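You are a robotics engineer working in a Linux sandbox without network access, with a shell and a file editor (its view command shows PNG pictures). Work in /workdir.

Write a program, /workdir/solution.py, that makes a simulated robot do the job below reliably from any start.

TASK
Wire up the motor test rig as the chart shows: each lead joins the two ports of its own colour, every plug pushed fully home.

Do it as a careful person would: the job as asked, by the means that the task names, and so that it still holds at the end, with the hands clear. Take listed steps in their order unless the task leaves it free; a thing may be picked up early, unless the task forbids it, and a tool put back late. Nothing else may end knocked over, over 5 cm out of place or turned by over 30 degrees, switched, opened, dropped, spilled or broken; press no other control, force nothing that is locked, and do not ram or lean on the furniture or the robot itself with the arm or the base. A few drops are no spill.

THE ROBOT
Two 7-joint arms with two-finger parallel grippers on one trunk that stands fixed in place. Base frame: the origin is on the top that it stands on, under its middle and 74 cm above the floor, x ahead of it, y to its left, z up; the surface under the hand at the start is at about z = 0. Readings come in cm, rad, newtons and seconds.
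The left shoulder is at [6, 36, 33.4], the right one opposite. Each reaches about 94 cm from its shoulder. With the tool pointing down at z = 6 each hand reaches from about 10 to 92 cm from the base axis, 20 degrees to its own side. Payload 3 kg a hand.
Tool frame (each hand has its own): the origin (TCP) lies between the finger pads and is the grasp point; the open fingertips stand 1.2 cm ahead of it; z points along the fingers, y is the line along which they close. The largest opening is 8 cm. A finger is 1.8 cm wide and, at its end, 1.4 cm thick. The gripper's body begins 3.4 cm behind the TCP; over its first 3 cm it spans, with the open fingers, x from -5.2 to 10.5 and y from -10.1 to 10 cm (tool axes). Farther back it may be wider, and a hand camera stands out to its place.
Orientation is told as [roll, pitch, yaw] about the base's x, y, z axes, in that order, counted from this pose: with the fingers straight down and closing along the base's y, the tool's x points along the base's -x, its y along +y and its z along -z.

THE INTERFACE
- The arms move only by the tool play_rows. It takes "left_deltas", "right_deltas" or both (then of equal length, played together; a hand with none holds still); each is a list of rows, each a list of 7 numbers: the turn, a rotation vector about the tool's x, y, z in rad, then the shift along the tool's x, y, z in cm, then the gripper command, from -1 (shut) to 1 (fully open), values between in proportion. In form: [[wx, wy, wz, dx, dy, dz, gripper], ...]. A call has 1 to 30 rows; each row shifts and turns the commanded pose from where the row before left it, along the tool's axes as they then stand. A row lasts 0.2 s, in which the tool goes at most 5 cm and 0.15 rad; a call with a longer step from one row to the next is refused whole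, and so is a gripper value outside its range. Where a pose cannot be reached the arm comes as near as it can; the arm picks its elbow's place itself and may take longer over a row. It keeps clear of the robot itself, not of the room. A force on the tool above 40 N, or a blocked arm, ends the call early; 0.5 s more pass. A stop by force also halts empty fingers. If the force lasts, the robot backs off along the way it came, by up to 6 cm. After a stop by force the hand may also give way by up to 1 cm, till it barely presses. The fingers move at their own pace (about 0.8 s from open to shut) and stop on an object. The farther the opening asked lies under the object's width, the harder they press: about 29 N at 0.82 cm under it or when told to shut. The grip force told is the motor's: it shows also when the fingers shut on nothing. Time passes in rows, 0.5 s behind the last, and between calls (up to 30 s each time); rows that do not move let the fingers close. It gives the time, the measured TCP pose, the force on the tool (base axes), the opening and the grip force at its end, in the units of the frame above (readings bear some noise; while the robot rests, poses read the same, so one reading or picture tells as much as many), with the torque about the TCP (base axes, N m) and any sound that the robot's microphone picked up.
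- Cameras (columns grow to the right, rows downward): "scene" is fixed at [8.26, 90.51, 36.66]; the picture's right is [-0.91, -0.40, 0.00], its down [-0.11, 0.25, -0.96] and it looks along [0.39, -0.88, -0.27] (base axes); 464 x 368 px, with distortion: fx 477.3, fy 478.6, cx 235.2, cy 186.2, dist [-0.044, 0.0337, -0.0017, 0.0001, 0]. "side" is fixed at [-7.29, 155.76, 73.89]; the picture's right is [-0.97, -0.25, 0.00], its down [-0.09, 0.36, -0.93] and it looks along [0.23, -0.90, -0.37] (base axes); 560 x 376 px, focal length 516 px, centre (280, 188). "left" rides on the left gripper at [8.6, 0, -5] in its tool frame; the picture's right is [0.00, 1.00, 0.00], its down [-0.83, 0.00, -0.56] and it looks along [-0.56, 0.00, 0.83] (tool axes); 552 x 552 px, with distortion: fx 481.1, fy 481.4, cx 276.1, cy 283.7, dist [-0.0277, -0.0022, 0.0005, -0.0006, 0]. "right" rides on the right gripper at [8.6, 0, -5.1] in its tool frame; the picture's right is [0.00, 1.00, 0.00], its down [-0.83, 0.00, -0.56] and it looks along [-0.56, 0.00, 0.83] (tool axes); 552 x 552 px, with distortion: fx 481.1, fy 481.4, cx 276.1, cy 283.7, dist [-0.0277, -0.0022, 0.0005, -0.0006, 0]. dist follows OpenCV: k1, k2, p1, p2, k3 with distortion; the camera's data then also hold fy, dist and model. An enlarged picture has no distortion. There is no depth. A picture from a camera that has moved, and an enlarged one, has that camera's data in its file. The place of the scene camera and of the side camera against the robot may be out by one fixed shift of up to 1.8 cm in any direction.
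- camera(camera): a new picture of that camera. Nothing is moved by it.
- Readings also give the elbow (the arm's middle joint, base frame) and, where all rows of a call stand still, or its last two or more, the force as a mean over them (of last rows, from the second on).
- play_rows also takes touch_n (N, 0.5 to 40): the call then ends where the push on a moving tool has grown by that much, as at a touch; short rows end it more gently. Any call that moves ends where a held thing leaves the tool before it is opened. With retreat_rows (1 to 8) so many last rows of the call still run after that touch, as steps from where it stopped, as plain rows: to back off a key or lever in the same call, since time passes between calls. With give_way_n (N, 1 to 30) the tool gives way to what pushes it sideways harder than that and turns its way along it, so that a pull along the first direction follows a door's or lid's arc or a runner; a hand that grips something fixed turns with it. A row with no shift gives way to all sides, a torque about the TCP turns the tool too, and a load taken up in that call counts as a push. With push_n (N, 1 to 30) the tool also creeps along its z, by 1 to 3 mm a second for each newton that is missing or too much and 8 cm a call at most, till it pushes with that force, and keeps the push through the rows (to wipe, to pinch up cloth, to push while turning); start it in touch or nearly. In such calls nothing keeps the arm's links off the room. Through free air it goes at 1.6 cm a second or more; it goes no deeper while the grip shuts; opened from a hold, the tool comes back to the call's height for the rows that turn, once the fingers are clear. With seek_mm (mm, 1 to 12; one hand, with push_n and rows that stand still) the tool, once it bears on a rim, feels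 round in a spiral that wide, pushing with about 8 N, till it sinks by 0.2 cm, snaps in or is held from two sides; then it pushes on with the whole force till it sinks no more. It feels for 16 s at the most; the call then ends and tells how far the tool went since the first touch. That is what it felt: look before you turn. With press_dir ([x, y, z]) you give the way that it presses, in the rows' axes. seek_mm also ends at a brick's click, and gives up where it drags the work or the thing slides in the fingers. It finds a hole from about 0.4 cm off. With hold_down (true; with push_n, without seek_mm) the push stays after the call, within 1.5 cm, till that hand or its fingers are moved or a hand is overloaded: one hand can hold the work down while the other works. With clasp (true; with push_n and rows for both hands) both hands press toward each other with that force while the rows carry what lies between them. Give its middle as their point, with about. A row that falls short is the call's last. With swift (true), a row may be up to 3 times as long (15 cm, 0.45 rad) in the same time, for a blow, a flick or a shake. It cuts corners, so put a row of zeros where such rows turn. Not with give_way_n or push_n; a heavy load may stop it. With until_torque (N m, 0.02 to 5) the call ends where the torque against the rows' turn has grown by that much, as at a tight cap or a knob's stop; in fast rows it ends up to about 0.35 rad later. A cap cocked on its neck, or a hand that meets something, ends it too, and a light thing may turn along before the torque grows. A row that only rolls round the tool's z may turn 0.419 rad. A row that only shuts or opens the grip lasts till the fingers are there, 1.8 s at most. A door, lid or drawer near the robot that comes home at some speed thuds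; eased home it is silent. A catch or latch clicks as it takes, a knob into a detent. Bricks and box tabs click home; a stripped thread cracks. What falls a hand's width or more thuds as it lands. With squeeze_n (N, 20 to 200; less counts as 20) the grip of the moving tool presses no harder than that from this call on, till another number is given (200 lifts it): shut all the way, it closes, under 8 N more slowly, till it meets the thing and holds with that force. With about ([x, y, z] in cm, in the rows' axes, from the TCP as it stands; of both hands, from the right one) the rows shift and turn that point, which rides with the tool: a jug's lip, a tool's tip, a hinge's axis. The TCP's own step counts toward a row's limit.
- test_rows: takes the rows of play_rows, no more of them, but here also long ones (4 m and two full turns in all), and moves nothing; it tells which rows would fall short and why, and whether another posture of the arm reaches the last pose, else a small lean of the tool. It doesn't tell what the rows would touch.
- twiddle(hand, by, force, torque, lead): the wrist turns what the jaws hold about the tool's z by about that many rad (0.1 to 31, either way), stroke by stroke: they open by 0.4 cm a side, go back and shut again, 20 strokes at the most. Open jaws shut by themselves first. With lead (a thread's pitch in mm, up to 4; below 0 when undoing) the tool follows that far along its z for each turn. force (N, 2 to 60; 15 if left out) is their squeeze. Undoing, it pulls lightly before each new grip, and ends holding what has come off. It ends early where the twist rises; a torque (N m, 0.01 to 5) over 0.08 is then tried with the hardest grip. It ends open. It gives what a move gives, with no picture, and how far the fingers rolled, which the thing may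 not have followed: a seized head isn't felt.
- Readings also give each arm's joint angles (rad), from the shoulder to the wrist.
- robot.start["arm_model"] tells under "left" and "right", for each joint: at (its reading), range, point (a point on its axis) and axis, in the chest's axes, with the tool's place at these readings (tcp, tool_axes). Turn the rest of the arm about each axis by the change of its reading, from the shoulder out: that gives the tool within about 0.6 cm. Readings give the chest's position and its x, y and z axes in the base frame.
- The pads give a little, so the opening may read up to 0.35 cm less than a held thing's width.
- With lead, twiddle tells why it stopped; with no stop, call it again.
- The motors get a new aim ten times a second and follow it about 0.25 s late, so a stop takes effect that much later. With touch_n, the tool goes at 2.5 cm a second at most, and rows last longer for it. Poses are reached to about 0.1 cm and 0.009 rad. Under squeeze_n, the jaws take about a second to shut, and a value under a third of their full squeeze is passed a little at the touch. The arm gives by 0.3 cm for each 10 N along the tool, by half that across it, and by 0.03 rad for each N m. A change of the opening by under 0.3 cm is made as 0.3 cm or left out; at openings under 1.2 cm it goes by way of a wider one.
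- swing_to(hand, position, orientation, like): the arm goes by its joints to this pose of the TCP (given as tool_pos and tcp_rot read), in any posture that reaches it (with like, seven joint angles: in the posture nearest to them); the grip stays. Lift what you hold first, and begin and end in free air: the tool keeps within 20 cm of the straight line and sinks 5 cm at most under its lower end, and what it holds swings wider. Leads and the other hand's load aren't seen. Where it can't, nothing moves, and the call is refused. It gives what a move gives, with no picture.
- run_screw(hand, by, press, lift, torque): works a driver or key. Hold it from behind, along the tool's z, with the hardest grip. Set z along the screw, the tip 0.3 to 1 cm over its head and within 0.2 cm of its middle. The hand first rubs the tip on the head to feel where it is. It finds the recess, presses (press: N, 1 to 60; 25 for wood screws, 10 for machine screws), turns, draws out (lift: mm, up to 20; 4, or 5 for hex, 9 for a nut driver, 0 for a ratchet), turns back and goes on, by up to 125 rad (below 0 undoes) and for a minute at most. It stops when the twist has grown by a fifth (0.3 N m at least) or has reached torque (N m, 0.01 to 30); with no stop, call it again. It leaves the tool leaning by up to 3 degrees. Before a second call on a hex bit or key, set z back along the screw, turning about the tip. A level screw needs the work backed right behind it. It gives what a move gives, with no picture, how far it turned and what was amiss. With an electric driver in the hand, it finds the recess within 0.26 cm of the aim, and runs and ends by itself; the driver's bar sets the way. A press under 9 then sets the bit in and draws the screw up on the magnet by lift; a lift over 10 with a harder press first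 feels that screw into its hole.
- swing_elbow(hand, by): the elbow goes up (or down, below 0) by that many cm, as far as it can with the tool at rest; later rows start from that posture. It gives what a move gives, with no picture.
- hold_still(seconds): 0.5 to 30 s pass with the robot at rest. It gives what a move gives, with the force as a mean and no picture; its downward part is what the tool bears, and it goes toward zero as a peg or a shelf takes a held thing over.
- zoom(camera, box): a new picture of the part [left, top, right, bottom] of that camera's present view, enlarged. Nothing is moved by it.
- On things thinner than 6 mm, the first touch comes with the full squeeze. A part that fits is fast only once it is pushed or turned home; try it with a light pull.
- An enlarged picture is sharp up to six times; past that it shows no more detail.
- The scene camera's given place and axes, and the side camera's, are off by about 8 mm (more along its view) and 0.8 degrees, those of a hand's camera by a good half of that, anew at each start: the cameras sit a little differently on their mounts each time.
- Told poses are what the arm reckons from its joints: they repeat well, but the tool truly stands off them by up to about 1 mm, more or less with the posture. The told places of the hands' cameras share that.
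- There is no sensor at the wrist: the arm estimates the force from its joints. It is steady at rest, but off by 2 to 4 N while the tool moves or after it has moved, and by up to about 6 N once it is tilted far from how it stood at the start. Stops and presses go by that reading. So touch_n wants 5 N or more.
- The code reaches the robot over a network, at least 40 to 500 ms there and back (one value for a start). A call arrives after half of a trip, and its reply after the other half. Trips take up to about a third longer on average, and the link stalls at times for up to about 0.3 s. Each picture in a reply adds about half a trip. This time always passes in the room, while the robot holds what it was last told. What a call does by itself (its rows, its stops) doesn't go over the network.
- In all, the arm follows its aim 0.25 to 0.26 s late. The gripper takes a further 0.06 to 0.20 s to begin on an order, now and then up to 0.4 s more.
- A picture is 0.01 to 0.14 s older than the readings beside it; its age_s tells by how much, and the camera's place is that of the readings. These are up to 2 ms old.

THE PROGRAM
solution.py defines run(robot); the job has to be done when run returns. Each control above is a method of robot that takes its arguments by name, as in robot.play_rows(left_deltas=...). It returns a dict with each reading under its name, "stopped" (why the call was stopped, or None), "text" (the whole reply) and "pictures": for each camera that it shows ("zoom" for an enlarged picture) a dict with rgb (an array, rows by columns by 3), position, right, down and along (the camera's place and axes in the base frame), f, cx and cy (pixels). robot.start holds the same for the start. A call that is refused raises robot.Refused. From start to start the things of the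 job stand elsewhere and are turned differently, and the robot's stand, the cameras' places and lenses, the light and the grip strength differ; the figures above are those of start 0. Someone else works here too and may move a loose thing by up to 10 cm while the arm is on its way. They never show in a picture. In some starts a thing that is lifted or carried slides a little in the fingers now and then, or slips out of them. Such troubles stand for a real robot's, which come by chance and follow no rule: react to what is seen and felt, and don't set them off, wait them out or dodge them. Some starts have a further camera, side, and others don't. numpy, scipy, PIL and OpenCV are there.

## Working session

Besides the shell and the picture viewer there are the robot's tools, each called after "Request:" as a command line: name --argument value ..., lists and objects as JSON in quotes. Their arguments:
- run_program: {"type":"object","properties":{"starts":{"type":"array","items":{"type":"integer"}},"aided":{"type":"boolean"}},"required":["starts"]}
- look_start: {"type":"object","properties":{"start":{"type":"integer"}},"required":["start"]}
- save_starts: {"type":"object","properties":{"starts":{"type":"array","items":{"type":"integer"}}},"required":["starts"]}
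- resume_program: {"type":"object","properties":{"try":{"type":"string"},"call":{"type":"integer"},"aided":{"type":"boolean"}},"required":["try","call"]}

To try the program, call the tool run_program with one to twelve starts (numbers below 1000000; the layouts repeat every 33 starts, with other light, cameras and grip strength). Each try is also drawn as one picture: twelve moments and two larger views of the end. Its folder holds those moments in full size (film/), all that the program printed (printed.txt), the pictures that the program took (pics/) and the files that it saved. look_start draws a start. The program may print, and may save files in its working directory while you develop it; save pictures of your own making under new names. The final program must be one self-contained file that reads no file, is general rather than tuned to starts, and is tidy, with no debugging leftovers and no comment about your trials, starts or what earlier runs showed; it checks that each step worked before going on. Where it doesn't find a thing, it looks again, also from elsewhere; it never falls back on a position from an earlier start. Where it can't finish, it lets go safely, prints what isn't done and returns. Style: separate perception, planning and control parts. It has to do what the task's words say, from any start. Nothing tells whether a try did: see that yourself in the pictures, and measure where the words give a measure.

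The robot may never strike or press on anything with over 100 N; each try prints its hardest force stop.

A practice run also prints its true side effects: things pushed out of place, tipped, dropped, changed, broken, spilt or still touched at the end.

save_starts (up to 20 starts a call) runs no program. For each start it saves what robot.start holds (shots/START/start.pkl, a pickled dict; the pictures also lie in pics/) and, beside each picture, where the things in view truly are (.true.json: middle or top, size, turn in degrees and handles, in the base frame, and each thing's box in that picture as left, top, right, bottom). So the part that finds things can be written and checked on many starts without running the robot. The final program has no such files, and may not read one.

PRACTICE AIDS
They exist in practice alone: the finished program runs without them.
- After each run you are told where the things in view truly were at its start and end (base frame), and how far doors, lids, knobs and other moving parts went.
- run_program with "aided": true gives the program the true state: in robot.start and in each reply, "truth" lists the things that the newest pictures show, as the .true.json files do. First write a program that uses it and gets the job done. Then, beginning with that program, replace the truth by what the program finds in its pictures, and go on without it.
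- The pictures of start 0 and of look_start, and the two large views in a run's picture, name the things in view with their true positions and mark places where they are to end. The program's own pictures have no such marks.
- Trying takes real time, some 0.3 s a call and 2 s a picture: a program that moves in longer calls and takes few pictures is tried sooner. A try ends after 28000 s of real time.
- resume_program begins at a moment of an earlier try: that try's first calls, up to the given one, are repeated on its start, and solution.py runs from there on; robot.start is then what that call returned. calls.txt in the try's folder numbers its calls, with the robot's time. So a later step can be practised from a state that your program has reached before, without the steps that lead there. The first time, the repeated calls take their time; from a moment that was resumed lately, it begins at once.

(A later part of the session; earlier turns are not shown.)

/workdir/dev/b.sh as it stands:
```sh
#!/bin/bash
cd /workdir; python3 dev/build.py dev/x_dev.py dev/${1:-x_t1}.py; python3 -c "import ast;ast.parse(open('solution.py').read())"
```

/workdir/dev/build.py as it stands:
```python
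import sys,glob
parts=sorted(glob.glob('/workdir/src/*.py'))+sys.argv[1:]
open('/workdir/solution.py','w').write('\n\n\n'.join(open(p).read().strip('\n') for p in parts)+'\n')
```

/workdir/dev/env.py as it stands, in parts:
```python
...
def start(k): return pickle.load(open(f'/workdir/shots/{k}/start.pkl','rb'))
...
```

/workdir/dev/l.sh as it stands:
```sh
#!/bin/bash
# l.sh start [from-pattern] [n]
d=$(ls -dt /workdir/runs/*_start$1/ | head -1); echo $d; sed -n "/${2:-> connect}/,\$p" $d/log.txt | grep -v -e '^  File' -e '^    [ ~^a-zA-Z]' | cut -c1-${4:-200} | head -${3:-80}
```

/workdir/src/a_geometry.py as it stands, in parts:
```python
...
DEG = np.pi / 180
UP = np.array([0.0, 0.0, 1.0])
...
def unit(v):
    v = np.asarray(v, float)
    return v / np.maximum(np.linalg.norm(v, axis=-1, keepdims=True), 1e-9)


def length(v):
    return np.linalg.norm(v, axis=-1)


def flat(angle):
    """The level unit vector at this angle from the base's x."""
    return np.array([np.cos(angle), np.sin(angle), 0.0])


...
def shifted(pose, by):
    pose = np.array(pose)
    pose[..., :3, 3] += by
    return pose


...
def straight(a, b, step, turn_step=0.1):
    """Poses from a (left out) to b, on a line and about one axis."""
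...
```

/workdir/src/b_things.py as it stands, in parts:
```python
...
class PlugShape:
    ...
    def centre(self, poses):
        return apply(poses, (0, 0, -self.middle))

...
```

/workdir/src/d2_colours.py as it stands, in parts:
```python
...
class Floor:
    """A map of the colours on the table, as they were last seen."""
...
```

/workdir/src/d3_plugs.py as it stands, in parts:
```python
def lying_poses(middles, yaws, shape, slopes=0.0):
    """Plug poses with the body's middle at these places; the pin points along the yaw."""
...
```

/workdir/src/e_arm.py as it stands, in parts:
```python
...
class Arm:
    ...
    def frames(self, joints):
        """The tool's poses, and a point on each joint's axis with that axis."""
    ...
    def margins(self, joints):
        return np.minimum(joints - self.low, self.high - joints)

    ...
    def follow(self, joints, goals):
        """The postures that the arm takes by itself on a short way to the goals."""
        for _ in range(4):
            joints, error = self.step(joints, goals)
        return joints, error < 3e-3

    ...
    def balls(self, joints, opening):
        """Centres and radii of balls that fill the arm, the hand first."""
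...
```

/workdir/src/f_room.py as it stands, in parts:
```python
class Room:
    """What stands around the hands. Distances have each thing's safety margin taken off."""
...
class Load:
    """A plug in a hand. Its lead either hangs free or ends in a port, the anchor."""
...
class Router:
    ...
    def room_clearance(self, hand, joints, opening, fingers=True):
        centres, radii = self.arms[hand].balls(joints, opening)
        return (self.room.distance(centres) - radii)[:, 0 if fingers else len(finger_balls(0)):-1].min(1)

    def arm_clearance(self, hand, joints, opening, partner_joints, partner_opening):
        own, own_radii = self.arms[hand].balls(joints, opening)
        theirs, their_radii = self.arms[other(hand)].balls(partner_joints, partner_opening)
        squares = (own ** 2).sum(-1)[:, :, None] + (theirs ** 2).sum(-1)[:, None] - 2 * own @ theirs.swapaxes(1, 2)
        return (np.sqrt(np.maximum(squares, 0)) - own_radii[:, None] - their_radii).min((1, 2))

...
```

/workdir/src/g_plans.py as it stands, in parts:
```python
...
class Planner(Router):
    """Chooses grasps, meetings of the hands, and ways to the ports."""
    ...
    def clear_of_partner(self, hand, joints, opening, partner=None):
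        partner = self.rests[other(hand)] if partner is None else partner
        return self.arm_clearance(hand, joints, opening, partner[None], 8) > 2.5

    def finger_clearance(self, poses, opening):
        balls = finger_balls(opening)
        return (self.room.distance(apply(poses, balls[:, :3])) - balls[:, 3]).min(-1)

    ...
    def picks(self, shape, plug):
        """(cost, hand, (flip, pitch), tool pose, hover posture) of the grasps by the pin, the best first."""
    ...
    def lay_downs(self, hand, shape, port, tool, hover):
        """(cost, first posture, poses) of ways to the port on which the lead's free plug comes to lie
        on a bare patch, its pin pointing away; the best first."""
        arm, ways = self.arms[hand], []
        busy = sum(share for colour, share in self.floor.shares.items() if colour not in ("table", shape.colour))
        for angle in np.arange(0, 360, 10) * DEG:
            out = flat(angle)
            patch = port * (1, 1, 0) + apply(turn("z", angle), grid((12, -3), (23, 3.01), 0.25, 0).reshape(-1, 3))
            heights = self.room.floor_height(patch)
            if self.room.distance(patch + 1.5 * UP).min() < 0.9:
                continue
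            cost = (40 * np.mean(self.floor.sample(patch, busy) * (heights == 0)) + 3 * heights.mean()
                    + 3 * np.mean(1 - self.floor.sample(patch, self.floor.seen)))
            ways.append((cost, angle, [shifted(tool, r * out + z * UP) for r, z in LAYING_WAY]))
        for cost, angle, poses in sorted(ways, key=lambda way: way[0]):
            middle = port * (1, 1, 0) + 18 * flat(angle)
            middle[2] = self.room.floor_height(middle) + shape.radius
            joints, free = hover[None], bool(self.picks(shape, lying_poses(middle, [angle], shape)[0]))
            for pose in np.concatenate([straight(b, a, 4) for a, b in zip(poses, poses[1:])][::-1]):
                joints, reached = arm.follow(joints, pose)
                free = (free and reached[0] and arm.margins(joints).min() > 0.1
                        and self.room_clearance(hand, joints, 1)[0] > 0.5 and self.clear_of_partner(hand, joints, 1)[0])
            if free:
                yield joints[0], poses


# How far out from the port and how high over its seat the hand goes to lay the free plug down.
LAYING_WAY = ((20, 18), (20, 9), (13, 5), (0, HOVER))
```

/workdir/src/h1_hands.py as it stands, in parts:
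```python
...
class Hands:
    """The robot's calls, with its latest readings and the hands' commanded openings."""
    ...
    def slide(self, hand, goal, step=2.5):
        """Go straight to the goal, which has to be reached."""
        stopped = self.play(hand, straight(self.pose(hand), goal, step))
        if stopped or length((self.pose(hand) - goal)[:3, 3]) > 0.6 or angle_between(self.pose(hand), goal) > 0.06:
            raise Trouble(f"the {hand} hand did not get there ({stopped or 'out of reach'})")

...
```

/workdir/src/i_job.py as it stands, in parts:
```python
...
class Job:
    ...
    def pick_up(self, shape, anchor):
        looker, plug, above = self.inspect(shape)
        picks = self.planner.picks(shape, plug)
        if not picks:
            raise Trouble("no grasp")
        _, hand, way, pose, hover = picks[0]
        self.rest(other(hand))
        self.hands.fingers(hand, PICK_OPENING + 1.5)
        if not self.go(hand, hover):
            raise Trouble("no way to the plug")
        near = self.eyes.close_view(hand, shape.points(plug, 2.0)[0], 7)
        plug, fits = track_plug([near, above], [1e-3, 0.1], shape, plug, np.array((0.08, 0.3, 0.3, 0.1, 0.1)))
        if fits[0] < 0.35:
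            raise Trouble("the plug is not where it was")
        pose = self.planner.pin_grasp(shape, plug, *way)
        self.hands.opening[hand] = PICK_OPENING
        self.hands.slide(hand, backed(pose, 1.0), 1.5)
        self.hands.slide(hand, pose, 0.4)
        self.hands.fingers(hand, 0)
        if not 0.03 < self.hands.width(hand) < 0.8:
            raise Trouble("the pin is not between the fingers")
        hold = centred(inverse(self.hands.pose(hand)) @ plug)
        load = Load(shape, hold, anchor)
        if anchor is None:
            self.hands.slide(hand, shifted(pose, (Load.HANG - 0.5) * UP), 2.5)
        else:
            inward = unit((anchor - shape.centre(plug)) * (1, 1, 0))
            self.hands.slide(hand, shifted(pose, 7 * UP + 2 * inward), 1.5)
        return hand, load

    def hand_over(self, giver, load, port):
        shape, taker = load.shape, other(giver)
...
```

Request:
run_program --starts '[0]' --aided true

```text
start 0: the program ran to its end; ended at 86 s after 61 calls; force stops 0; side effects: orange lead a is still touched; picture: runs/027_start0/film.png
truly, at the start (base frame, cm): red lead middle [49.9, 33.1, 0.3]; red plug middle [45.2, 26.7, 0.6], turned 162.0 degrees; red plug middle [49.3, 25.2, 0.6], turned 162.0 degrees; black lead middle [37.0, 29.1, 0.3]; black plug middle [32.7, 22.3, 0.6], turned 165.0 degrees; black plug middle [37.0, 21.1, 0.6], turned 166.0 degrees; blue lead middle [42.1, -22.8, 0.3]; yellow lead middle [35.1, -25.2, 0.3]; yellow plug middle [30.8, -18.5, 0.6], turned -162.0 degrees; yellow plug middle [35.0, -17.2, 0.6], turned -162.0 degrees; orange lead middle [27.0, -19.9, 0.3]; orange plug middle [20.6, -15.2, 0.6], turned -140.0 degrees; orange plug middle [24.0, -12.4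, 0.6], turned -140.0 degrees; white lead middle [23.7, 34.5, 0.3]; white plug middle [21.5, 27.1, 0.6], turned -129.0 degrees; white plug middle [25.9, 27.1, 0.6], turned -163.0 degrees
truly, at the end (base frame, cm): red lead middle [49.9, 33.1, 0.3]; red plug middle [45.2, 26.7, 0.6], turned 162.0 degrees; red plug middle [49.3, 25.2, 0.6], turned 162.0 degrees; black lead middle [37.0, 29.1, 0.3]; black plug middle [32.7, 22.3, 0.6], turned 165.0 degrees; black plug middle [37.0, 21.1, 0.6], turned 166.0 degrees; blue lead middle [42.1, -22.8, 0.3]; yellow lead middle [35.1, -25.2, 0.3]; yellow plug middle [30.8, -18.5, 0.6], turned -162.0 degrees; yellow plug middle [35.0, -17.2, 0.6], turned -162.0 degrees; orange lead middle [25.3, -19.9, 9.8]; orange plug middle [20.5, -15.2, 16.7], turned -68.0 degrees; orange plug middle [24.5, -13.0, 1.4], turned 28.0 degrees; white lead middle [23.7, 34.5, 0.3]; white plug middle [21.5, 27.1, 0.6], turned -129.0 degrees; white plug middle [25.9, 27.1, 0.6], turned -163.0 degrees
EXC the right hand did not get there (out of reach)
```

```bash
cd /workdir; dev/l.sh 0
```

```text
/workdir/runs/027_start0/
> connect orange cpu 10
> pick_up orange . cpu 10
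> inspect orange cpu 10
   #48 t69 swin r [ 32.61 -21.99  26.45] [14 15 35] w 8.0 F [ 3. -2. -0.]   
   #49 t71 swin r [ 26.92 -14.15  25.61] [ 0 34  0] w 8.0 F [ 2. -1. -1.]   
   #50 camera {'camera': 'right'}
   #51 zoom {'camera': 'right', 'box': [187, 185, 327, 325]}
   fit 0 orange [ 20.51 -15.07   0.55] slope 0 moved [0.   0.01 0.12] [0.   0.01] fits [0.91] | err [-0.09  0.13 -0.05] 90
   #52 t72 swin l [36.99 36.   28.98] [  0   0 -90] w 8.0 F [ 1. -1.  2.]   
   #53 t73 play r [ 26.94 -14.15  25.58] [ 0 34  0] w 3.5 F [ 2. -1. -0.]   
   #54 t76 swin r [ 41.53 -16.34  18.1 ] [-27   0  34] w 3.5 F [ 0. -1.  2.]   
   #55 t78 swin r [33.35 -7.71 10.06] [-23  -5  93] w 3.5 F [2. 1. 0.]   
   #56 t79 swin r [ 19.74 -14.04   6.34] [  0  -8 127] w 3.5 F [ 2. -1. -1.]   
   #57 zoom {'camera': 'right', 'box': [146, 141, 401, 397]}
   fit 1 orange [ 20.48 -15.2    0.52] slope 0 moved [-0.03 -0.11 -0.08] [0. 0.] fits [0.89 0.92] | err [-0.12 -0.   -0.08] 90
   #58 t81 play r [ 19.27 -13.78   2.35] [  0  -8 128] w 2.0 F [ 1. -0.  0.]   
   #59 t82 play r [ 19.34 -13.63   1.49] [  0  -8 127] w 2.0 F [ 1. -1. -0.]   
   #60 t83 play r [ 19.34 -13.63   1.49] [  0  -8 127] w 0.25 F [ 1. -1.  0.]   
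   #61 t86 play r [ 19.3  -13.65  17.61] [  0  -8 127] w 0.25 F [ 1. -1. -1.]   right hand out of reach, approached as far as the arm can: row 7 (row 7: joint 5, 6 at its end (1 is at the shoulder); s
Traceback (most recent call last):
<run_path>.Trouble: the right hand did not get there (out of reach)
```

```bash
cd /workdir; python3 - <<'E'
s=open('src/g_plans.py').read()
s=s.replace('''    def finger_clearance(self''','''    def follows(self, hand, joints, poses):
        """The postures in which the arm passes through the poses, as far as it freely can."""
        arm, postures = self.arms[hand], [joints]
        for pose in poses:
            joints, reached = arm.follow(postures[-1][None], pose)
            if not reached[0] or arm.margins(joints).min() < min(0.2, arm.margins(postures[0]).min() - 0.02):
                break
            postures.append(joints[0])
        postures = np.array(postures)
        free = (self.room_clearance(hand, postures, 1, False) > 0.3) & self.clear_of_partner(hand, postures, 1)
        return postures[1:][np.cumprod(free[1:]) > 0]

    def lift(self, hand, joints, pose, rise, toward):
        """Where to lift to: as high as asked if the arm can, and as nearly above `toward` as it can."""
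        best = (-np.inf, pose)
        for aside in [np.zeros(3)] + [r * flat(a * DEG) for r in (5, 10) for a in range(0, 360, 45)]:
            poses = straight(shifted(pose, 3 * UP), shifted(pose, toward + aside + rise * UP), 2.5)
            count = len(self.follows(hand, joints, [shifted(pose, 3 * UP), *poses])) - 1
            merit = count / len(poses) - 0.01 * length(aside)
            if count > 0 and merit > best[0]:
                best = (merit, poses[count - 1])
            if merit == 1:
                break
        return best[1]

    def finger_clearance(self''')
a=s.index("            joints, free = hover[None]"); b=s.index("# How far out")
s=s[:a]+'''            backward = np.concatenate([straight(b, a, 4) for a, b in zip(poses, poses[1:])][::-1])
            postures = self.follows(hand, hover, backward)
            if len(postures) == len(backward) and self.picks(shape, lying_poses(middle, [angle], shape)[0]):
                yield postures[-1], poses


'''+s[b:]
s=s.replace("        arm, ways = self.arms[hand], []\n","        ways = []\n")
open('src/g_plans.py','w').write(s)
s=open('src/i_job.py').read()
a=s.index("        if anchor is None:\n            self.hands.slide(hand, shifted(pose, (Load"); b=s.index("        return hand, load\n")
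s=s[:a]+'''        if anchor is None:
            rise, toward = Load.HANG - 0.5, -2 * plug[:3, 2]
        else:
            rise, toward = 8, 3 * unit(anchor - shape.centre(plug))
        top = self.planner.lift(hand, self.hands.joints(hand), pose, rise, toward * (1, 1, 0))
        self.hands.slide(hand, shifted(pose, 3 * UP), 1.0)
        self.hands.slide(hand, top, 2.0)
'''+s[b:]
open('src/i_job.py','w').write(s)
E
dev/b.sh
```

```text
(no output)
```

Request:
run_program --starts '[0]' --aided true

```text
start 0: the program ran to its end; ended at 122 s after 86 calls; force stops 0; side effects: orange lead a is still touched; picture: runs/028_start0/film.png
truly, at the start (base frame, cm): red lead middle [49.9, 33.1, 0.3]; red plug middle [45.2, 26.7, 0.6], turned 162.0 degrees; red plug middle [49.3, 25.2, 0.6], turned 162.0 degrees; black lead middle [37.0, 29.1, 0.3]; black plug middle [32.7, 22.3, 0.6], turned 165.0 degrees; black plug middle [37.0, 21.1, 0.6], turned 166.0 degrees; blue lead middle [42.1, -22.8, 0.3]; yellow lead middle [35.1, -25.2, 0.3]; yellow plug middle [30.8, -18.5, 0.6], turned -162.0 degrees; yellow plug middle [35.0, -17.2, 0.6], turned -162.0 degrees; orange lead middle [27.0, -19.9, 0.3]; orange plug middle [20.6, -15.2, 0.6], turned -140.0 degrees; orange plug middle [24.0, -12.4, 0.6], turned -140.0 degrees; white lead middle [23.7, 34.5, 0.3]; white plug middle [21.5, 27.1, 0.6], turned -129.0 degrees; white plug middle [25.9, 27.1, 0.6], turned -163.0 degrees
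truly, at the end (base frame, cm): red lead middle [49.9, 33.1, 0.3]; red plug middle [45.2, 26.7, 0.6], turned 162.0 degrees; red plug middle [49.3, 25.2, 0.6], turned 162.0 degrees; black lead middle [37.0, 29.1, 0.3]; black plug middle [32.7, 22.3, 0.6], turned 165.0 degrees; black plug middle [37.0, 21.1, 0.6], turned 166.0 degrees; blue lead middle [42.1, -22.8, 0.3]; blue plug middle [39.4, -15.3, 0.6], turned -174.0 degrees; blue plug middle [43.7, -15.0, 0.6], turned -174.0 degrees; yellow lead middle [35.0, -25.2, 0.3]; yellow plug middle [30.8, -18.5, 0.6], turned -162.0 degrees; yellow plug middle [35.0, -17.2, 0.6], turned -163.0 degrees; orange lead middle [19.3, -18.5, 18.3]; orange plug middle [21.9, -20.7, 22.0], turned -17.0 degrees; orange plug middle [18.2, -20.7, 6.0], turned -174.0 degrees; white lead middle [23.7, 34.5, 0.3]
EXC the left arm would not swing (it found no way there; nothing moved)
```

```bash
cd /workdir; dev/l.sh 0 '#60' 80 330
```

```text
/workdir/runs/028_start0/
   #60 t86 play r [ 19.24 -13.46   4.4 ] [  0   8 -52] w 0.25 F [ 1.  1. -0.]   
   #61 t88 play r [ 19.56 -13.74   9.21] [  0   8 -52] w 0.25 F [ 1.  0. -2.]   
> hand_over right . 2 cpu 12
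   #62 swing_to REFUSED it found no way there; nothing moved
   #63 t90 swin r [32.6  -8.04 10.78] [ 20  13 -97] w 0.25 F [ 0. -1.  0.]   
   #64 t91 swin r [ 43.06 -15.49  13.73] [  27   16 -145] w 0.25 F [0. 2. 1.]   
   #65 t94 swin r [ 33.51 -28.3   16.73] [ 35  -4 133] w 0.25 F [ 2. -0. -1.]   
   #66 t95 swin r [ 24.88 -19.72  24.7 ] [ 57 -30  87] w 0.25 F [ 0. -2. -2.]   
   #67 t96 play l [37.03 36.   28.97] [  0   0 -90] w 4.0 F [-0. -0.  1.]   
   #68 t99 swin l [38.48  7.7  31.18] [-37  -7 -12] w 4.0 F [2. 3. 0.]   
   #69 t101 swin l [ 25.3  -12.6   28.92] [ 1 57 82] w 4.0 F [4. 1. 0.]   
   #70 zoom {'camera': 'left', 'box': [173, 189, 416, 432]}
   fit 2 orange [ 24.39 -17.81  25.33] slope -33 moved [-0.08  0.    0.05] [ 0.01 -0.01] fits [0.58] | err [-0.11 -0.01 -0.17] 57
   #71 t103 play l [ 24.55 -16.64  26.09] [ 0 57 81] w 4.0 F [2. 2. 2.]   
   #72 t105 play l [ 24.63 -16.58  26.06] [-1 56 81] w 1.08 F [1. 2. 2.]   
   #73 t106 play r [ 24.89 -19.73  24.69] [ 57 -30  87] w 2.97 F [ 0. -2. -2.]   
   #74 t107 play r [ 29.06 -21.39  27.06] [ 57 -30  87] w 2.97 F [ 0.  1. -4.]   
   #75 t108 swin r [ 37.04 -35.98  29.02] [ 0  0 90] w 2.97 F [ 2.  0. -1.]   
> measure_hold left orange . cpu 12
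   #76 zoom {'camera': 'left', 'box': [185, 310, 415, 541]}
   fit 3 orange [ 24.34 -17.77  25.37] slope -31 moved [ 0.09  0.1  -0.02] [ 0.04 -0.  ] fits [0.77] | err [-0.16  0.03 -0.03] 57
> plug_in left . 2 cpu 13
> lay_down left . . . . cpu 13
   #77 t111 swin l [ 23.14 -15.4   26.81] [-53  31  22] w 1.08 F [ 3.  1. -0.]   
   #78 t115 swin l [ 21.68 -15.57  26.54] [-32 -41 -52] w 1.08 F [1. 1. 1.]   
   #79 t118 swin l [ 21.41 -17.32  25.43] [  23  -26 -159] w 1.08 F [0. 2. 1.]   
   #80 t120 swin l [ 21.6  -19.2   24.14] [ 18  -1 138] w 1.08 F [0. 2. 2.]   
   #81 t121 swin l [ 21.74 -20.29  23.36] [  6   1 105] w 1.08 F [-0.  0.  2.]   
   #82 swing_to REFUSED it found no way there; nothing moved
   #83 swing_to REFUSED it found no way there; nothing moved
   #84 swing_to REFUSED it found no way there; nothing moved
   #85 t122 swin l [ 21.91 -20.36  23.3 ] [  5   1 103] w 1.08 F [-2.  0.  2.]   
   #86 swing_to REFUSED it found no way there; nothing moved
Traceback (most recent call last):
Refused: it found no way there; nothing moved

During handling of the above exception, another exception occurred:

Traceback (most recent call last):
Refused: it found no way there; nothing moved

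During handling of the above exception, another exception occurred:

Traceback (most recent call last):
Refused: it found no way there; nothing moved

During handling of the above exception, another exception occurred:

Traceback (most recent call last):
Refused: it found no way there; nothing moved

During handling of the above exception, another exception occurred:

Traceback (most recent call last):
<run_path>.Trouble: the left arm would not swing (it found no way there; nothing moved)
```

```bash
cd /workdir; tail -3 runs/028_start0/calls.txt | cut -c1-600; cat > dev/x_t2.py <<'E'
def run(robot):
    H=Hands(robot); P=Planner(robot.start,Room(),Floor()); A=P.arms['left']
    q=H.joints('left'); print(q,A.margins(q),robot.start['left_elbow'],robot.start['right_elbow'],H.joints('right'))
    print(P.room_clearance('left',q[None],1),P.arm_clearance('left',q[None],1,H.joints('right')[None],3))
    for d in ((0,0,0,0,0,0),(0,0,.2,0,0,0),(0,0,-.2,0,0,0),(0,0,0,0,0,4),(0,0,0,0,0,-4),(0,0,0,4,0,0),(0,0,0,-4,0,0),(0,0,0,0,4,0),(0,0,0,0,-4,0)):
        print(d,robot.test_rows(left_deltas=[[*d,-1]])['text'][:250])
E
dev/b.sh x_t2
```

```text
79 119.6 s swing_to
80 120.9 s swing_to
81 122.0 s swing_to
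```

Request:
resume_program --try "028_start0" --call 81

```text
start 0: the program ran to its end; ended at 122 s after 9 calls; force stops 0; side effects: orange lead a is still touched; picture: runs/029_start0/film.png
truly, at the start (base frame, cm): red lead middle [49.9, 33.1, 0.3]; red plug middle [45.2, 26.7, 0.6], turned 162.0 degrees; red plug middle [49.3, 25.2, 0.6], turned 162.0 degrees; black lead middle [37.0, 29.1, 0.3]; black plug middle [32.7, 22.3, 0.6], turned 165.0 degrees; black plug middle [37.0, 21.1, 0.6], turned 166.0 degrees; blue lead middle [42.1, -22.8, 0.3]; yellow lead middle [35.1, -25.2, 0.3]; yellow plug middle [30.8, -18.5, 0.6], turned -162.0 degrees; yellow plug middle [35.0, -17.2, 0.6], turned -162.0 degrees; orange lead middle [27.0, -19.9, 0.3]; orange plug middle [20.6, -15.2, 0.6], turned -140.0 degrees; orange plug middle [24.0, -12.4, 0.6], turned -140.0 degrees; white lead middle [23.7, 34.5, 0.3]; white plug middle [21.5, 27.1, 0.6], turned -129.0 degrees; white plug middle [25.9, 27.1, 0.6], turned -163.0 degrees
truly, at the end (base frame, cm): red lead middle [49.9, 33.1, 0.3]; red plug middle [45.2, 26.7, 0.6], turned 162.0 degrees; red plug middle [49.3, 25.2, 0.6], turned 162.0 degrees; black lead middle [37.0, 29.1, 0.3]; black plug middle [32.7, 22.3, 0.6], turned 165.0 degrees; black plug middle [37.0, 21.1, 0.6], turned 166.0 degrees; blue lead middle [42.1, -22.8, 0.3]; blue plug middle [39.4, -15.3, 0.6], turned -174.0 degrees; blue plug middle [43.7, -15.0, 0.6], turned -174.0 degrees; yellow lead middle [35.0, -25.2, 0.3]; yellow plug middle [30.8, -18.5, 0.6], turned -163.0 degrees; yellow plug middle [35.0, -17.2, 0.6], turned -162.0 degrees; orange lead middle [19.3, -18.5, 18.3]; orange plug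 middle [21.8, -20.6, 21.9], turned -16.0 degrees; orange plug middle [18.1, -20.6, 6.0], turned -173.0 degrees; white lead middle [23.7, 34.5, 0.3]
[ 0.39  0.36  0.94  2.05 -0.25  0.89 -3.03] [2.48 1.37 1.93 0.99 2.61 1.46 0.61] [18.1, 23.92, 61.2] [-9.0, -36.5, 62.38] [ 0.02 -0.73 -0.02  2.84 -0.02  1.03 -1.55]
[1.72] [5.27]
(0, 0, 0, 0, 0, 0) every row is in reach
(0, 0, 0.2, 0, 0, 0) every row is in reach
(0, 0, -0.2, 0, 0, 0) every row is in reach
(0, 0, 0, 0, 0, 4) every row is in reach
(0, 0, 0, 0, 0, -4) left hand would fall short: row 1 (row 1: the arm would meet the other arm; short by 3.0 cm and 0.0 rad; no clear posture reaches the last pose from here; it does with the tool turned by [0.052, -0.262, 0.0] rad about the base axes)
(0, 0, 0, 4, 0, 0) left hand would fall short: row 1 (row 1: the arm would meet the other arm; short by 3.9 cm and 0.0 rad; no clear posture reaches the last pose from here; it does with the tool turned by [-0.14, -0.227, 0.017] rad about the base axes)
(0, 0, 0, -4, 0, 0) every row is in reach
(0, 0, 0, 0, 4, 0) left hand would fall short: row 1 (row 1: the arm would meet the other arm; short by 1.1 cm and 0.0 rad; no clear posture reaches the last pose from here; it does with the tool turned by [-0.227, 0.14, 0.017] rad about the base axes)
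(0, 0, 0, 0, -4, 0) every row is in reach
```

```bash
cd /workdir; ls runs/028_start0/film | tr '\n' ' '; python3 - <<'E'
exec(open('dev/env.py').read())
P=Planner(start(0),Room(),Floor())
ql=np.array([[0.39,0.36,0.94,2.05,-0.25,0.89,-3.03]]);qr=np.array([[0.02,-0.73,-0.02,2.84,-0.02,1.03,-1.55]])
a,ra=P.arms['left'].balls(ql,1);b,rb=P.arms['right'].balls(qr,3)
D=length(a[0][:,None]-b[0])-ra[:,None]-rb
for f in np.argsort(D.ravel())[:4]:
    i,j=np.unravel_index(f,D.shape); print(i-len(ra),j-len(rb),D[i,j].round(1),a[0,i],ra[i],b[0,j],rb[j])
print(b[0,-9:]); print(P.arms['right'].frames(qr)[1][0],P.arms['right'].frames(qr)[2][0])
E
```

```text
00_0s.png 01_12s.png 02_25s.png 03_31s.png 04_45s.png 05_57s.png 06_71s.png 07_83s.png 08_93s.png 09_99s.png 10_111s.png 11_122s.png -16 -43 5.7 [ 23.97 -28.84  28.9 ] 1.8 [ 27.71 -34.72  33.32] 0.8
-10 -9 6.4 [ 23.59 -19.64  46.59] 5.5 [ 28.28 -36.1   49.81] 5.5
-16 -44 6.7 [ 23.97 -28.84  28.9 ] 1.8 [ 29.59 -34.73  33.32] 0.8
-16 -25 7.0 [ 23.97 -28.84  28.9 ] 1.8 [ 29.9  -35.97  36.32] 3.1
[[ 28.28 -36.1   49.81]
 [ 28.41 -44.1   49.84]
 [ 20.69 -44.2   54.47]
 [ 13.79 -42.29  58.57]
 [  6.85 -37.39  62.66]
 [ -0.03 -36.48  66.76]
 [ -8.87 -41.47  62.39]
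 [ -8.93 -31.47  62.53]
 [ -9.78 -36.32  51.07]]
[[  6.02 -36.    33.41]
 [  6.02 -36.    33.41]
 [-15.05 -36.43  56.96]
 [ -8.9  -36.47  62.46]
 [ 28.28 -36.1   49.81]
 [ 28.28 -36.1   49.81]
 [ 37.1  -35.99  39.14]] [[ 0.    0.    1.  ]
 [-0.02  1.    0.  ]
 [-0.67 -0.01  0.75]
 [-0.01  1.    0.01]
 [ 0.86  0.01 -0.51]
 [-0.02  1.   -0.  ]
 [ 0.   -0.   -1.  ]]
```

View /workdir/runs/028_start0/film.png

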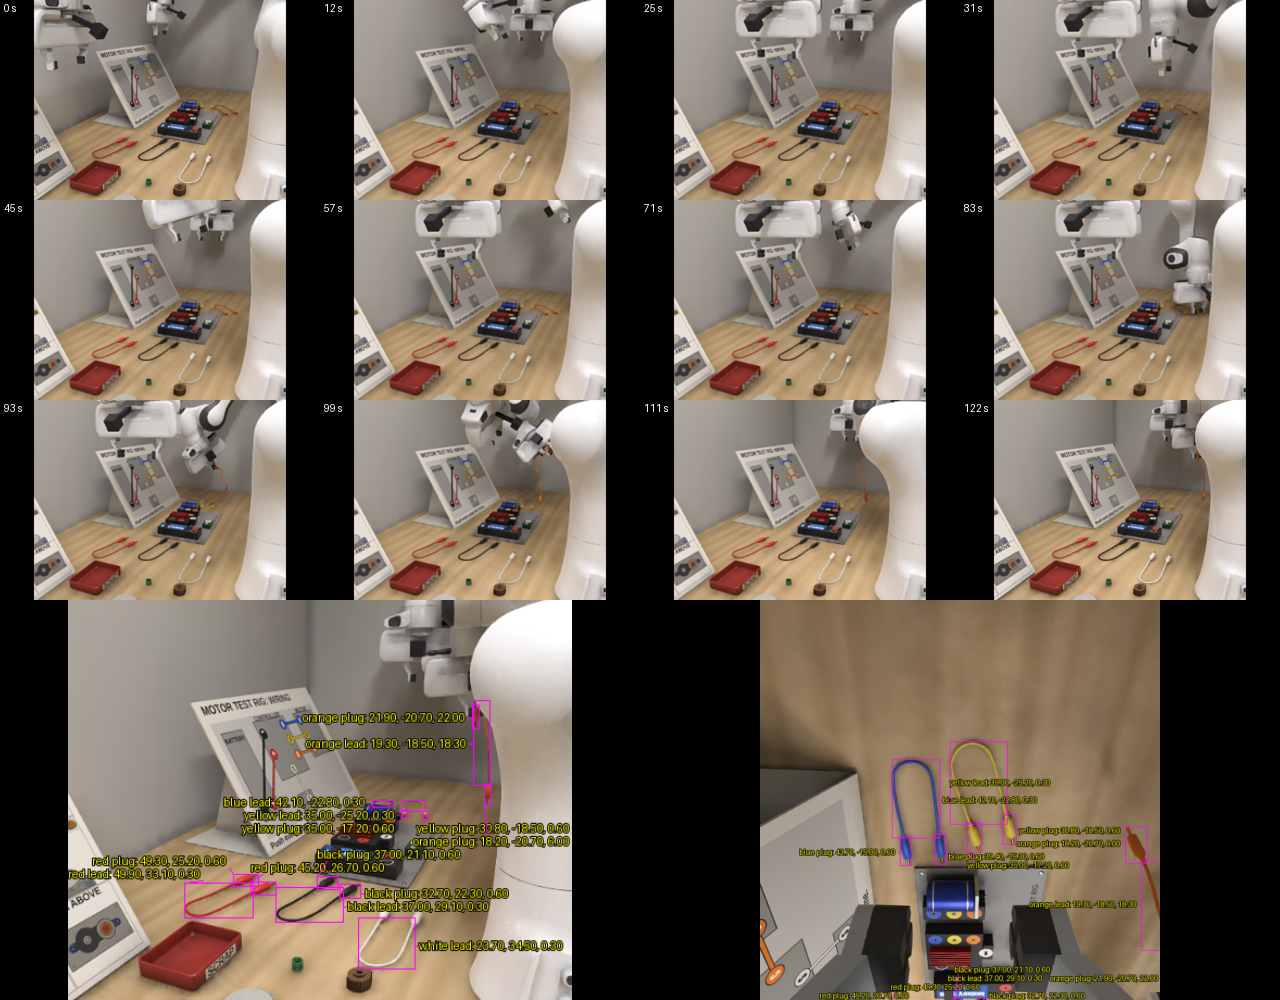

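```bash
cd /workdir && wc -l src/*.py dev/*.py && cat src/a_geometry.py src/b_things.py src/c_vision.py
```

```text
    91 src/a_geometry.py
    54 src/b_things.py
    77 src/c_vision.py
   108 src/d1_rig.py
    78 src/d2_colours.py
   159 src/d3_plugs.py
   119 src/e_arm.py
   152 src/f_room.py
   201 src/g_plans.py
    79 src/h1_hands.py
    28 src/h2_eyes.py
   241 src/i_job.py
    51 dev/ba0.py
    35 dev/base.py
     3 dev/build.py
    21 dev/cam.py
    46 dev/env.py
    12 dev/f.py
    22 dev/kin.py
    34 dev/kin0.py
    61 dev/lib1.py
   119 dev/lib2.py
    11 dev/m.py
    15 dev/maps.py
    12 dev/mont.py
    15 dev/t1.py
    15 dev/t10.py
    26 dev/t11.py
    33 dev/t12.py
    16 dev/t13.py
    29 dev/t14.py
    17 dev/t15.py
    12 dev/t2.py
    21 dev/t3.py
    21 dev/t4.py
    15 dev/t5.py
     7 dev/t6.py
     9 dev/t7.py
     5 dev/t8.py
    16 dev/t9.py
    16 dev/truths.py
    56 dev/x_dev.py
    38 dev/x_survey.py
     6 dev/x_t1.py
     6 dev/x_t2.py
  2208 total
import itertools

import cv2
import numpy as np
from scipy.optimize import least_squares
from scipy.spatial.transform import Rotation

# =============================================================================
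# Geometry (cm, rad; a pose is a 4 x 4 matrix, and most helpers take stacks)
# =============================================================================

DEG = np.pi / 180
UP = np.array([0.0, 0.0, 1.0])
TOOL_DOWN = np.diag([-1.0, 1.0, -1.0])
HANDS = ("left", "right")


class Trouble(Exception):
    """A step did not work out; the job decides how to go on."""


def other(hand):
    return "left" if hand == "right" else "right"


def unit(v):
    v = np.asarray(v, float)
    return v / np.maximum(np.linalg.norm(v, axis=-1, keepdims=True), 1e-9)


def length(v):
    return np.linalg.norm(v, axis=-1)


def flat(angle):
    """The level unit vector at this angle from the base's x."""
    return np.array([np.cos(angle), np.sin(angle), 0.0])


def make_pose(position=(0, 0, 0), axes=np.eye(3)):
    pose = np.eye(4)
    pose[:3, :3], pose[:3, 3] = axes, position
    return pose


def turn(axis, angle):
    return make_pose(axes=Rotation.from_euler(axis, angle).as_matrix())


def tool_pose(position, yaw, pitch=0.0, roll=0.0):
    """Yaw 0 has the hand's camera toward the robot; pitch over 0 lifts the camera."""
    return make_pose(position, Rotation.from_euler("xyz", [roll, pitch, yaw]).as_matrix() @ TOOL_DOWN)


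def shifted(pose, by):
    pose = np.array(pose)
    pose[..., :3, 3] += by
    return pose


def backed(pose, by):
    """The pose drawn back along its own z."""
    return shifted(pose, -by * pose[..., :3, 2])


def apply(pose, points):
    return np.asarray(points, float) @ np.swapaxes(pose[..., :3, :3], -1, -2) + (
        pose[..., None, :3, 3] if np.ndim(points) > 1 else pose[..., :3, 3])


def inverse(pose):
    return np.linalg.inv(pose)


def angle_between(a, b):
    return Rotation.from_matrix(a[:3, :3].T @ b[:3, :3]).magnitude()


def straight(a, b, step, turn_step=0.1):
    """Poses from a (left out) to b, on a line and about one axis."""
    spin = Rotation.from_matrix(b[:3, :3] @ a[:3, :3].T).as_rotvec()
    shift = b[:3, 3] - a[:3, 3]
    count = int(np.ceil(max(length(shift) / step, length(spin) / turn_step, 1e-3)))
    return np.array([make_pose(a[:3, 3] + s * shift, Rotation.from_rotvec(s * spin).as_matrix() @ a[:3, :3])
                     for s in np.arange(1, count + 1) / count])


def box_distance(points, low, high):
    """Signed distance from points to an axis-parallel box."""
    outside = np.maximum(np.subtract(low, points), np.subtract(points, high))
    return length(np.maximum(outside, 0)) + np.minimum(outside.max(-1), 0)
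# =============================================================================
# The things of the job
# =============================================================================

CABLE_LENGTH = 22.0
DISC_RADIUS = 1.07
COLOURS = ("orange", "blue", "yellow", "red", "black", "white")

# The ports' usual colours and their places on the rig, whose origin lies on the table.
PORTS = [("blue", (2.82, -5.94, 2.65)), ("yellow", (0, -5.94, 2.65)), ("orange", (-2.82, -5.94, 2.65)),
         ("blue", (2.82, 0, 2.65)), ("yellow", (0, 0, 2.65)), ("orange", (-2.82, 0, 2.65)),
         ("black", (2.11, 6.65, 2.65)), ("red", (-1.52, 6.65, 2.65)), ("white", (-4.84, 3.33, 2.65)),
         ("white", (-10.37, 3.02, 2.15)), ("red", (-8.57, 12.88, 2.96)), ("black", (-8.57, 15.29, 2.96))]
PORT_PLACES = np.array([place for _, place in PORTS])

# Low and high corners of the rig's parts.
RIG_PLATE = ((-12.7, -12.2, 0), (5.2, 17.8, 0.5))
RIG_PARTS = [((-4.2, -7.2, 0), (4.2, -4.7, 2.65)),      # motor terminals
             ((-3.0, -11.4, 0), (4.1, -7.2, 4.1)),      # motor
             ((-4.4, -11.9, 0), (-2.7, -7.2, 4.5)),     # motor mount
             ((-4.3, -1.2, 0), (4.2, 7.9, 2.65)),       # controller
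             ((-5.9, 1.5, 0), (-4.2, 5.1, 2.65)),       # its signal socket
             ((-2.4, 1.5, 0), (3.8, 5.2, 3.25)),        # its heat sink
             ((-11.6, 1.8, 0), (-8.9, 6.1, 2.15)),      # receiver
             ((-10.4, 11.6, 0), (3.9, 16.7, 3.1))]      # battery

CHART_WIDTH, CHART_HEIGHT, CHART_DEPTH, CHART_LEAN = 42.0, 26.5, 19.5, 25 * DEG


class PlugShape:
    """A plug's measures back from its tip. Its frame lies at the tip, with z along the pin
    and x along the wide side of a flat blade."""

    def __init__(self, colour):
        self.colour, self.keyed = colour, colour == "white"
        self.pin_colour = "black" if self.keyed else "brass"
        self.pin, self.radius = (0.92, 0.6) if self.keyed else (1.38, 0.55)
        self.pin_radius = 0.125 if self.keyed else 0.2
        self.shoulder = self.pin + 2.47
        self.middle = (self.pin + self.shoulder) / 2
        self.neck = self.shoulder + 0.43
        self.end = self.neck + 0.43

    @staticmethod
    def points(poses, *behind):
        return apply(poses, [(0, 0, -s) for s in behind])

    def centre(self, poses):
        return apply(poses, (0, 0, -self.middle))

    def nudge(self, values):
        """A shift along the plug's x, y and z with a turn about x and y through the body's middle."""
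        middle = make_pose((0, 0, -self.middle))
        return middle @ make_pose(values[:3], Rotation.from_rotvec([*values[3:], 0]).as_matrix()) @ inverse(middle)
# =============================================================================
# Perception
# =============================================================================

class View:
    """A picture with its camera. mount corrects the told place of a hand's camera, and
    balls (centres, radii) are parts of the robot that may be in the way."""

    def __init__(self, picture, mount=np.eye(4), balls=((), ()), palette=None):
        axes = np.column_stack([picture["right"], picture["down"], picture["along"]])
        self.told = make_pose(picture["position"], Rotation.from_matrix(axes).as_matrix())
        self.pose = self.told @ mount
        self.image = np.ascontiguousarray(picture["rgb"], np.float32)
        self.focal = np.array([picture["f"], picture.get("fy", picture["f"])])
        self.centre = np.array([picture["cx"], picture["cy"]])
        self.dist = picture.get("dist", (0, 0, 0, 0, 0))
        self.depth = self.ball_depths(self.local(np.reshape(balls[0], (-1, 3))), np.array(balls[1]))
        self.depth[:2] = self.depth[-2:] = self.depth[:, :2] = self.depth[:, -2:] = 0
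        self.shares = palette.shares(self.image) if palette else {}

    @property
    def place(self):
        return self.pose[:3, 3]

    def local(self, points):
        return (np.asarray(points, float) - self.place) @ self.pose[:3, :3]

    def ball_depths(self, centres, radii):
        """For each pixel, the depth of the nearest ball that covers it."""
        size = self.image.shape[1::-1]
        pixels = np.stack(np.meshgrid(*(np.arange(1.5, n, 4) for n in size)), -1)
        rays = unit(np.dstack([(pixels - self.centre) / self.focal, np.ones(pixels.shape[:2])]))
        along = rays @ centres.T
        covered = (along > 0) & (along ** 2 > (centres ** 2).sum(1) - radii ** 2)
        depths = np.min(np.where(covered, centres[:, 2], 1e3), -1, initial=1e3)
        return cv2.resize(np.float32(depths), size, interpolation=cv2.INTER_NEAREST)

    def scale(self, point):
        """Pixels to the cm at the point."""
        return self.focal[0] / max(self.local(point)[2], 1)

    def project(self, points):
        local = self.local(points)
        depth = np.maximum(local[..., 2], 1e-3)
        x, y = local[..., 0] / depth, local[..., 1] / depth
        k1, k2, p1, p2, k3 = self.dist
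        r2 = np.minimum(x * x + y * y, 1.5)
        radial = 1 + r2 * (k1 + r2 * (k2 + r2 * k3))
        bent = np.stack([x * radial + 2 * p1 * x * y + p2 * (r2 + 2 * x * x),
                         y * radial + 2 * p2 * x * y + p1 * (r2 + 2 * y * y)], -1)
        return np.clip(bent * self.focal + self.centre, -1e4, 1e4)

    def shows(self, points):
        """Whether the points lie in the picture, and not behind the robot."""
        depth = self.local(points)[..., 2]
        return (depth > 1) & (depth < self.sample(points, self.depth))

    def sample(self, points, image=None):
        """The picture's (or another image's) values where the points appear."""
        return lookup(self.image if image is None else image, self.project(points))


def lookup(image, pixels):
    places = np.asarray(pixels, np.float32).reshape(-1, 2)
    padded = np.resize(places, (len(places) // 512 + 1, 512, 2))
    values = cv2.remap(image, padded, None, cv2.INTER_LINEAR, borderMode=cv2.BORDER_REPLICATE)
    return values.reshape(-1, *image.shape[2:])[:len(places)].reshape(np.shape(pixels)[:-1] + image.shape[2:])


def ring(radius, count=40):
    return radius * np.array([flat(angle) for angle in np.arange(count) * 2 * np.pi / count])


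def grid(low, high, step, height):
    """Points on a level plane; x grows with the rows and y with the columns."""
    x, y = np.meshgrid(np.arange(low[0], high[0], step), np.arange(low[1], high[1], step), indexing="ij")
    return np.stack([x, y, np.full_like(x, height, float)], -1)
```

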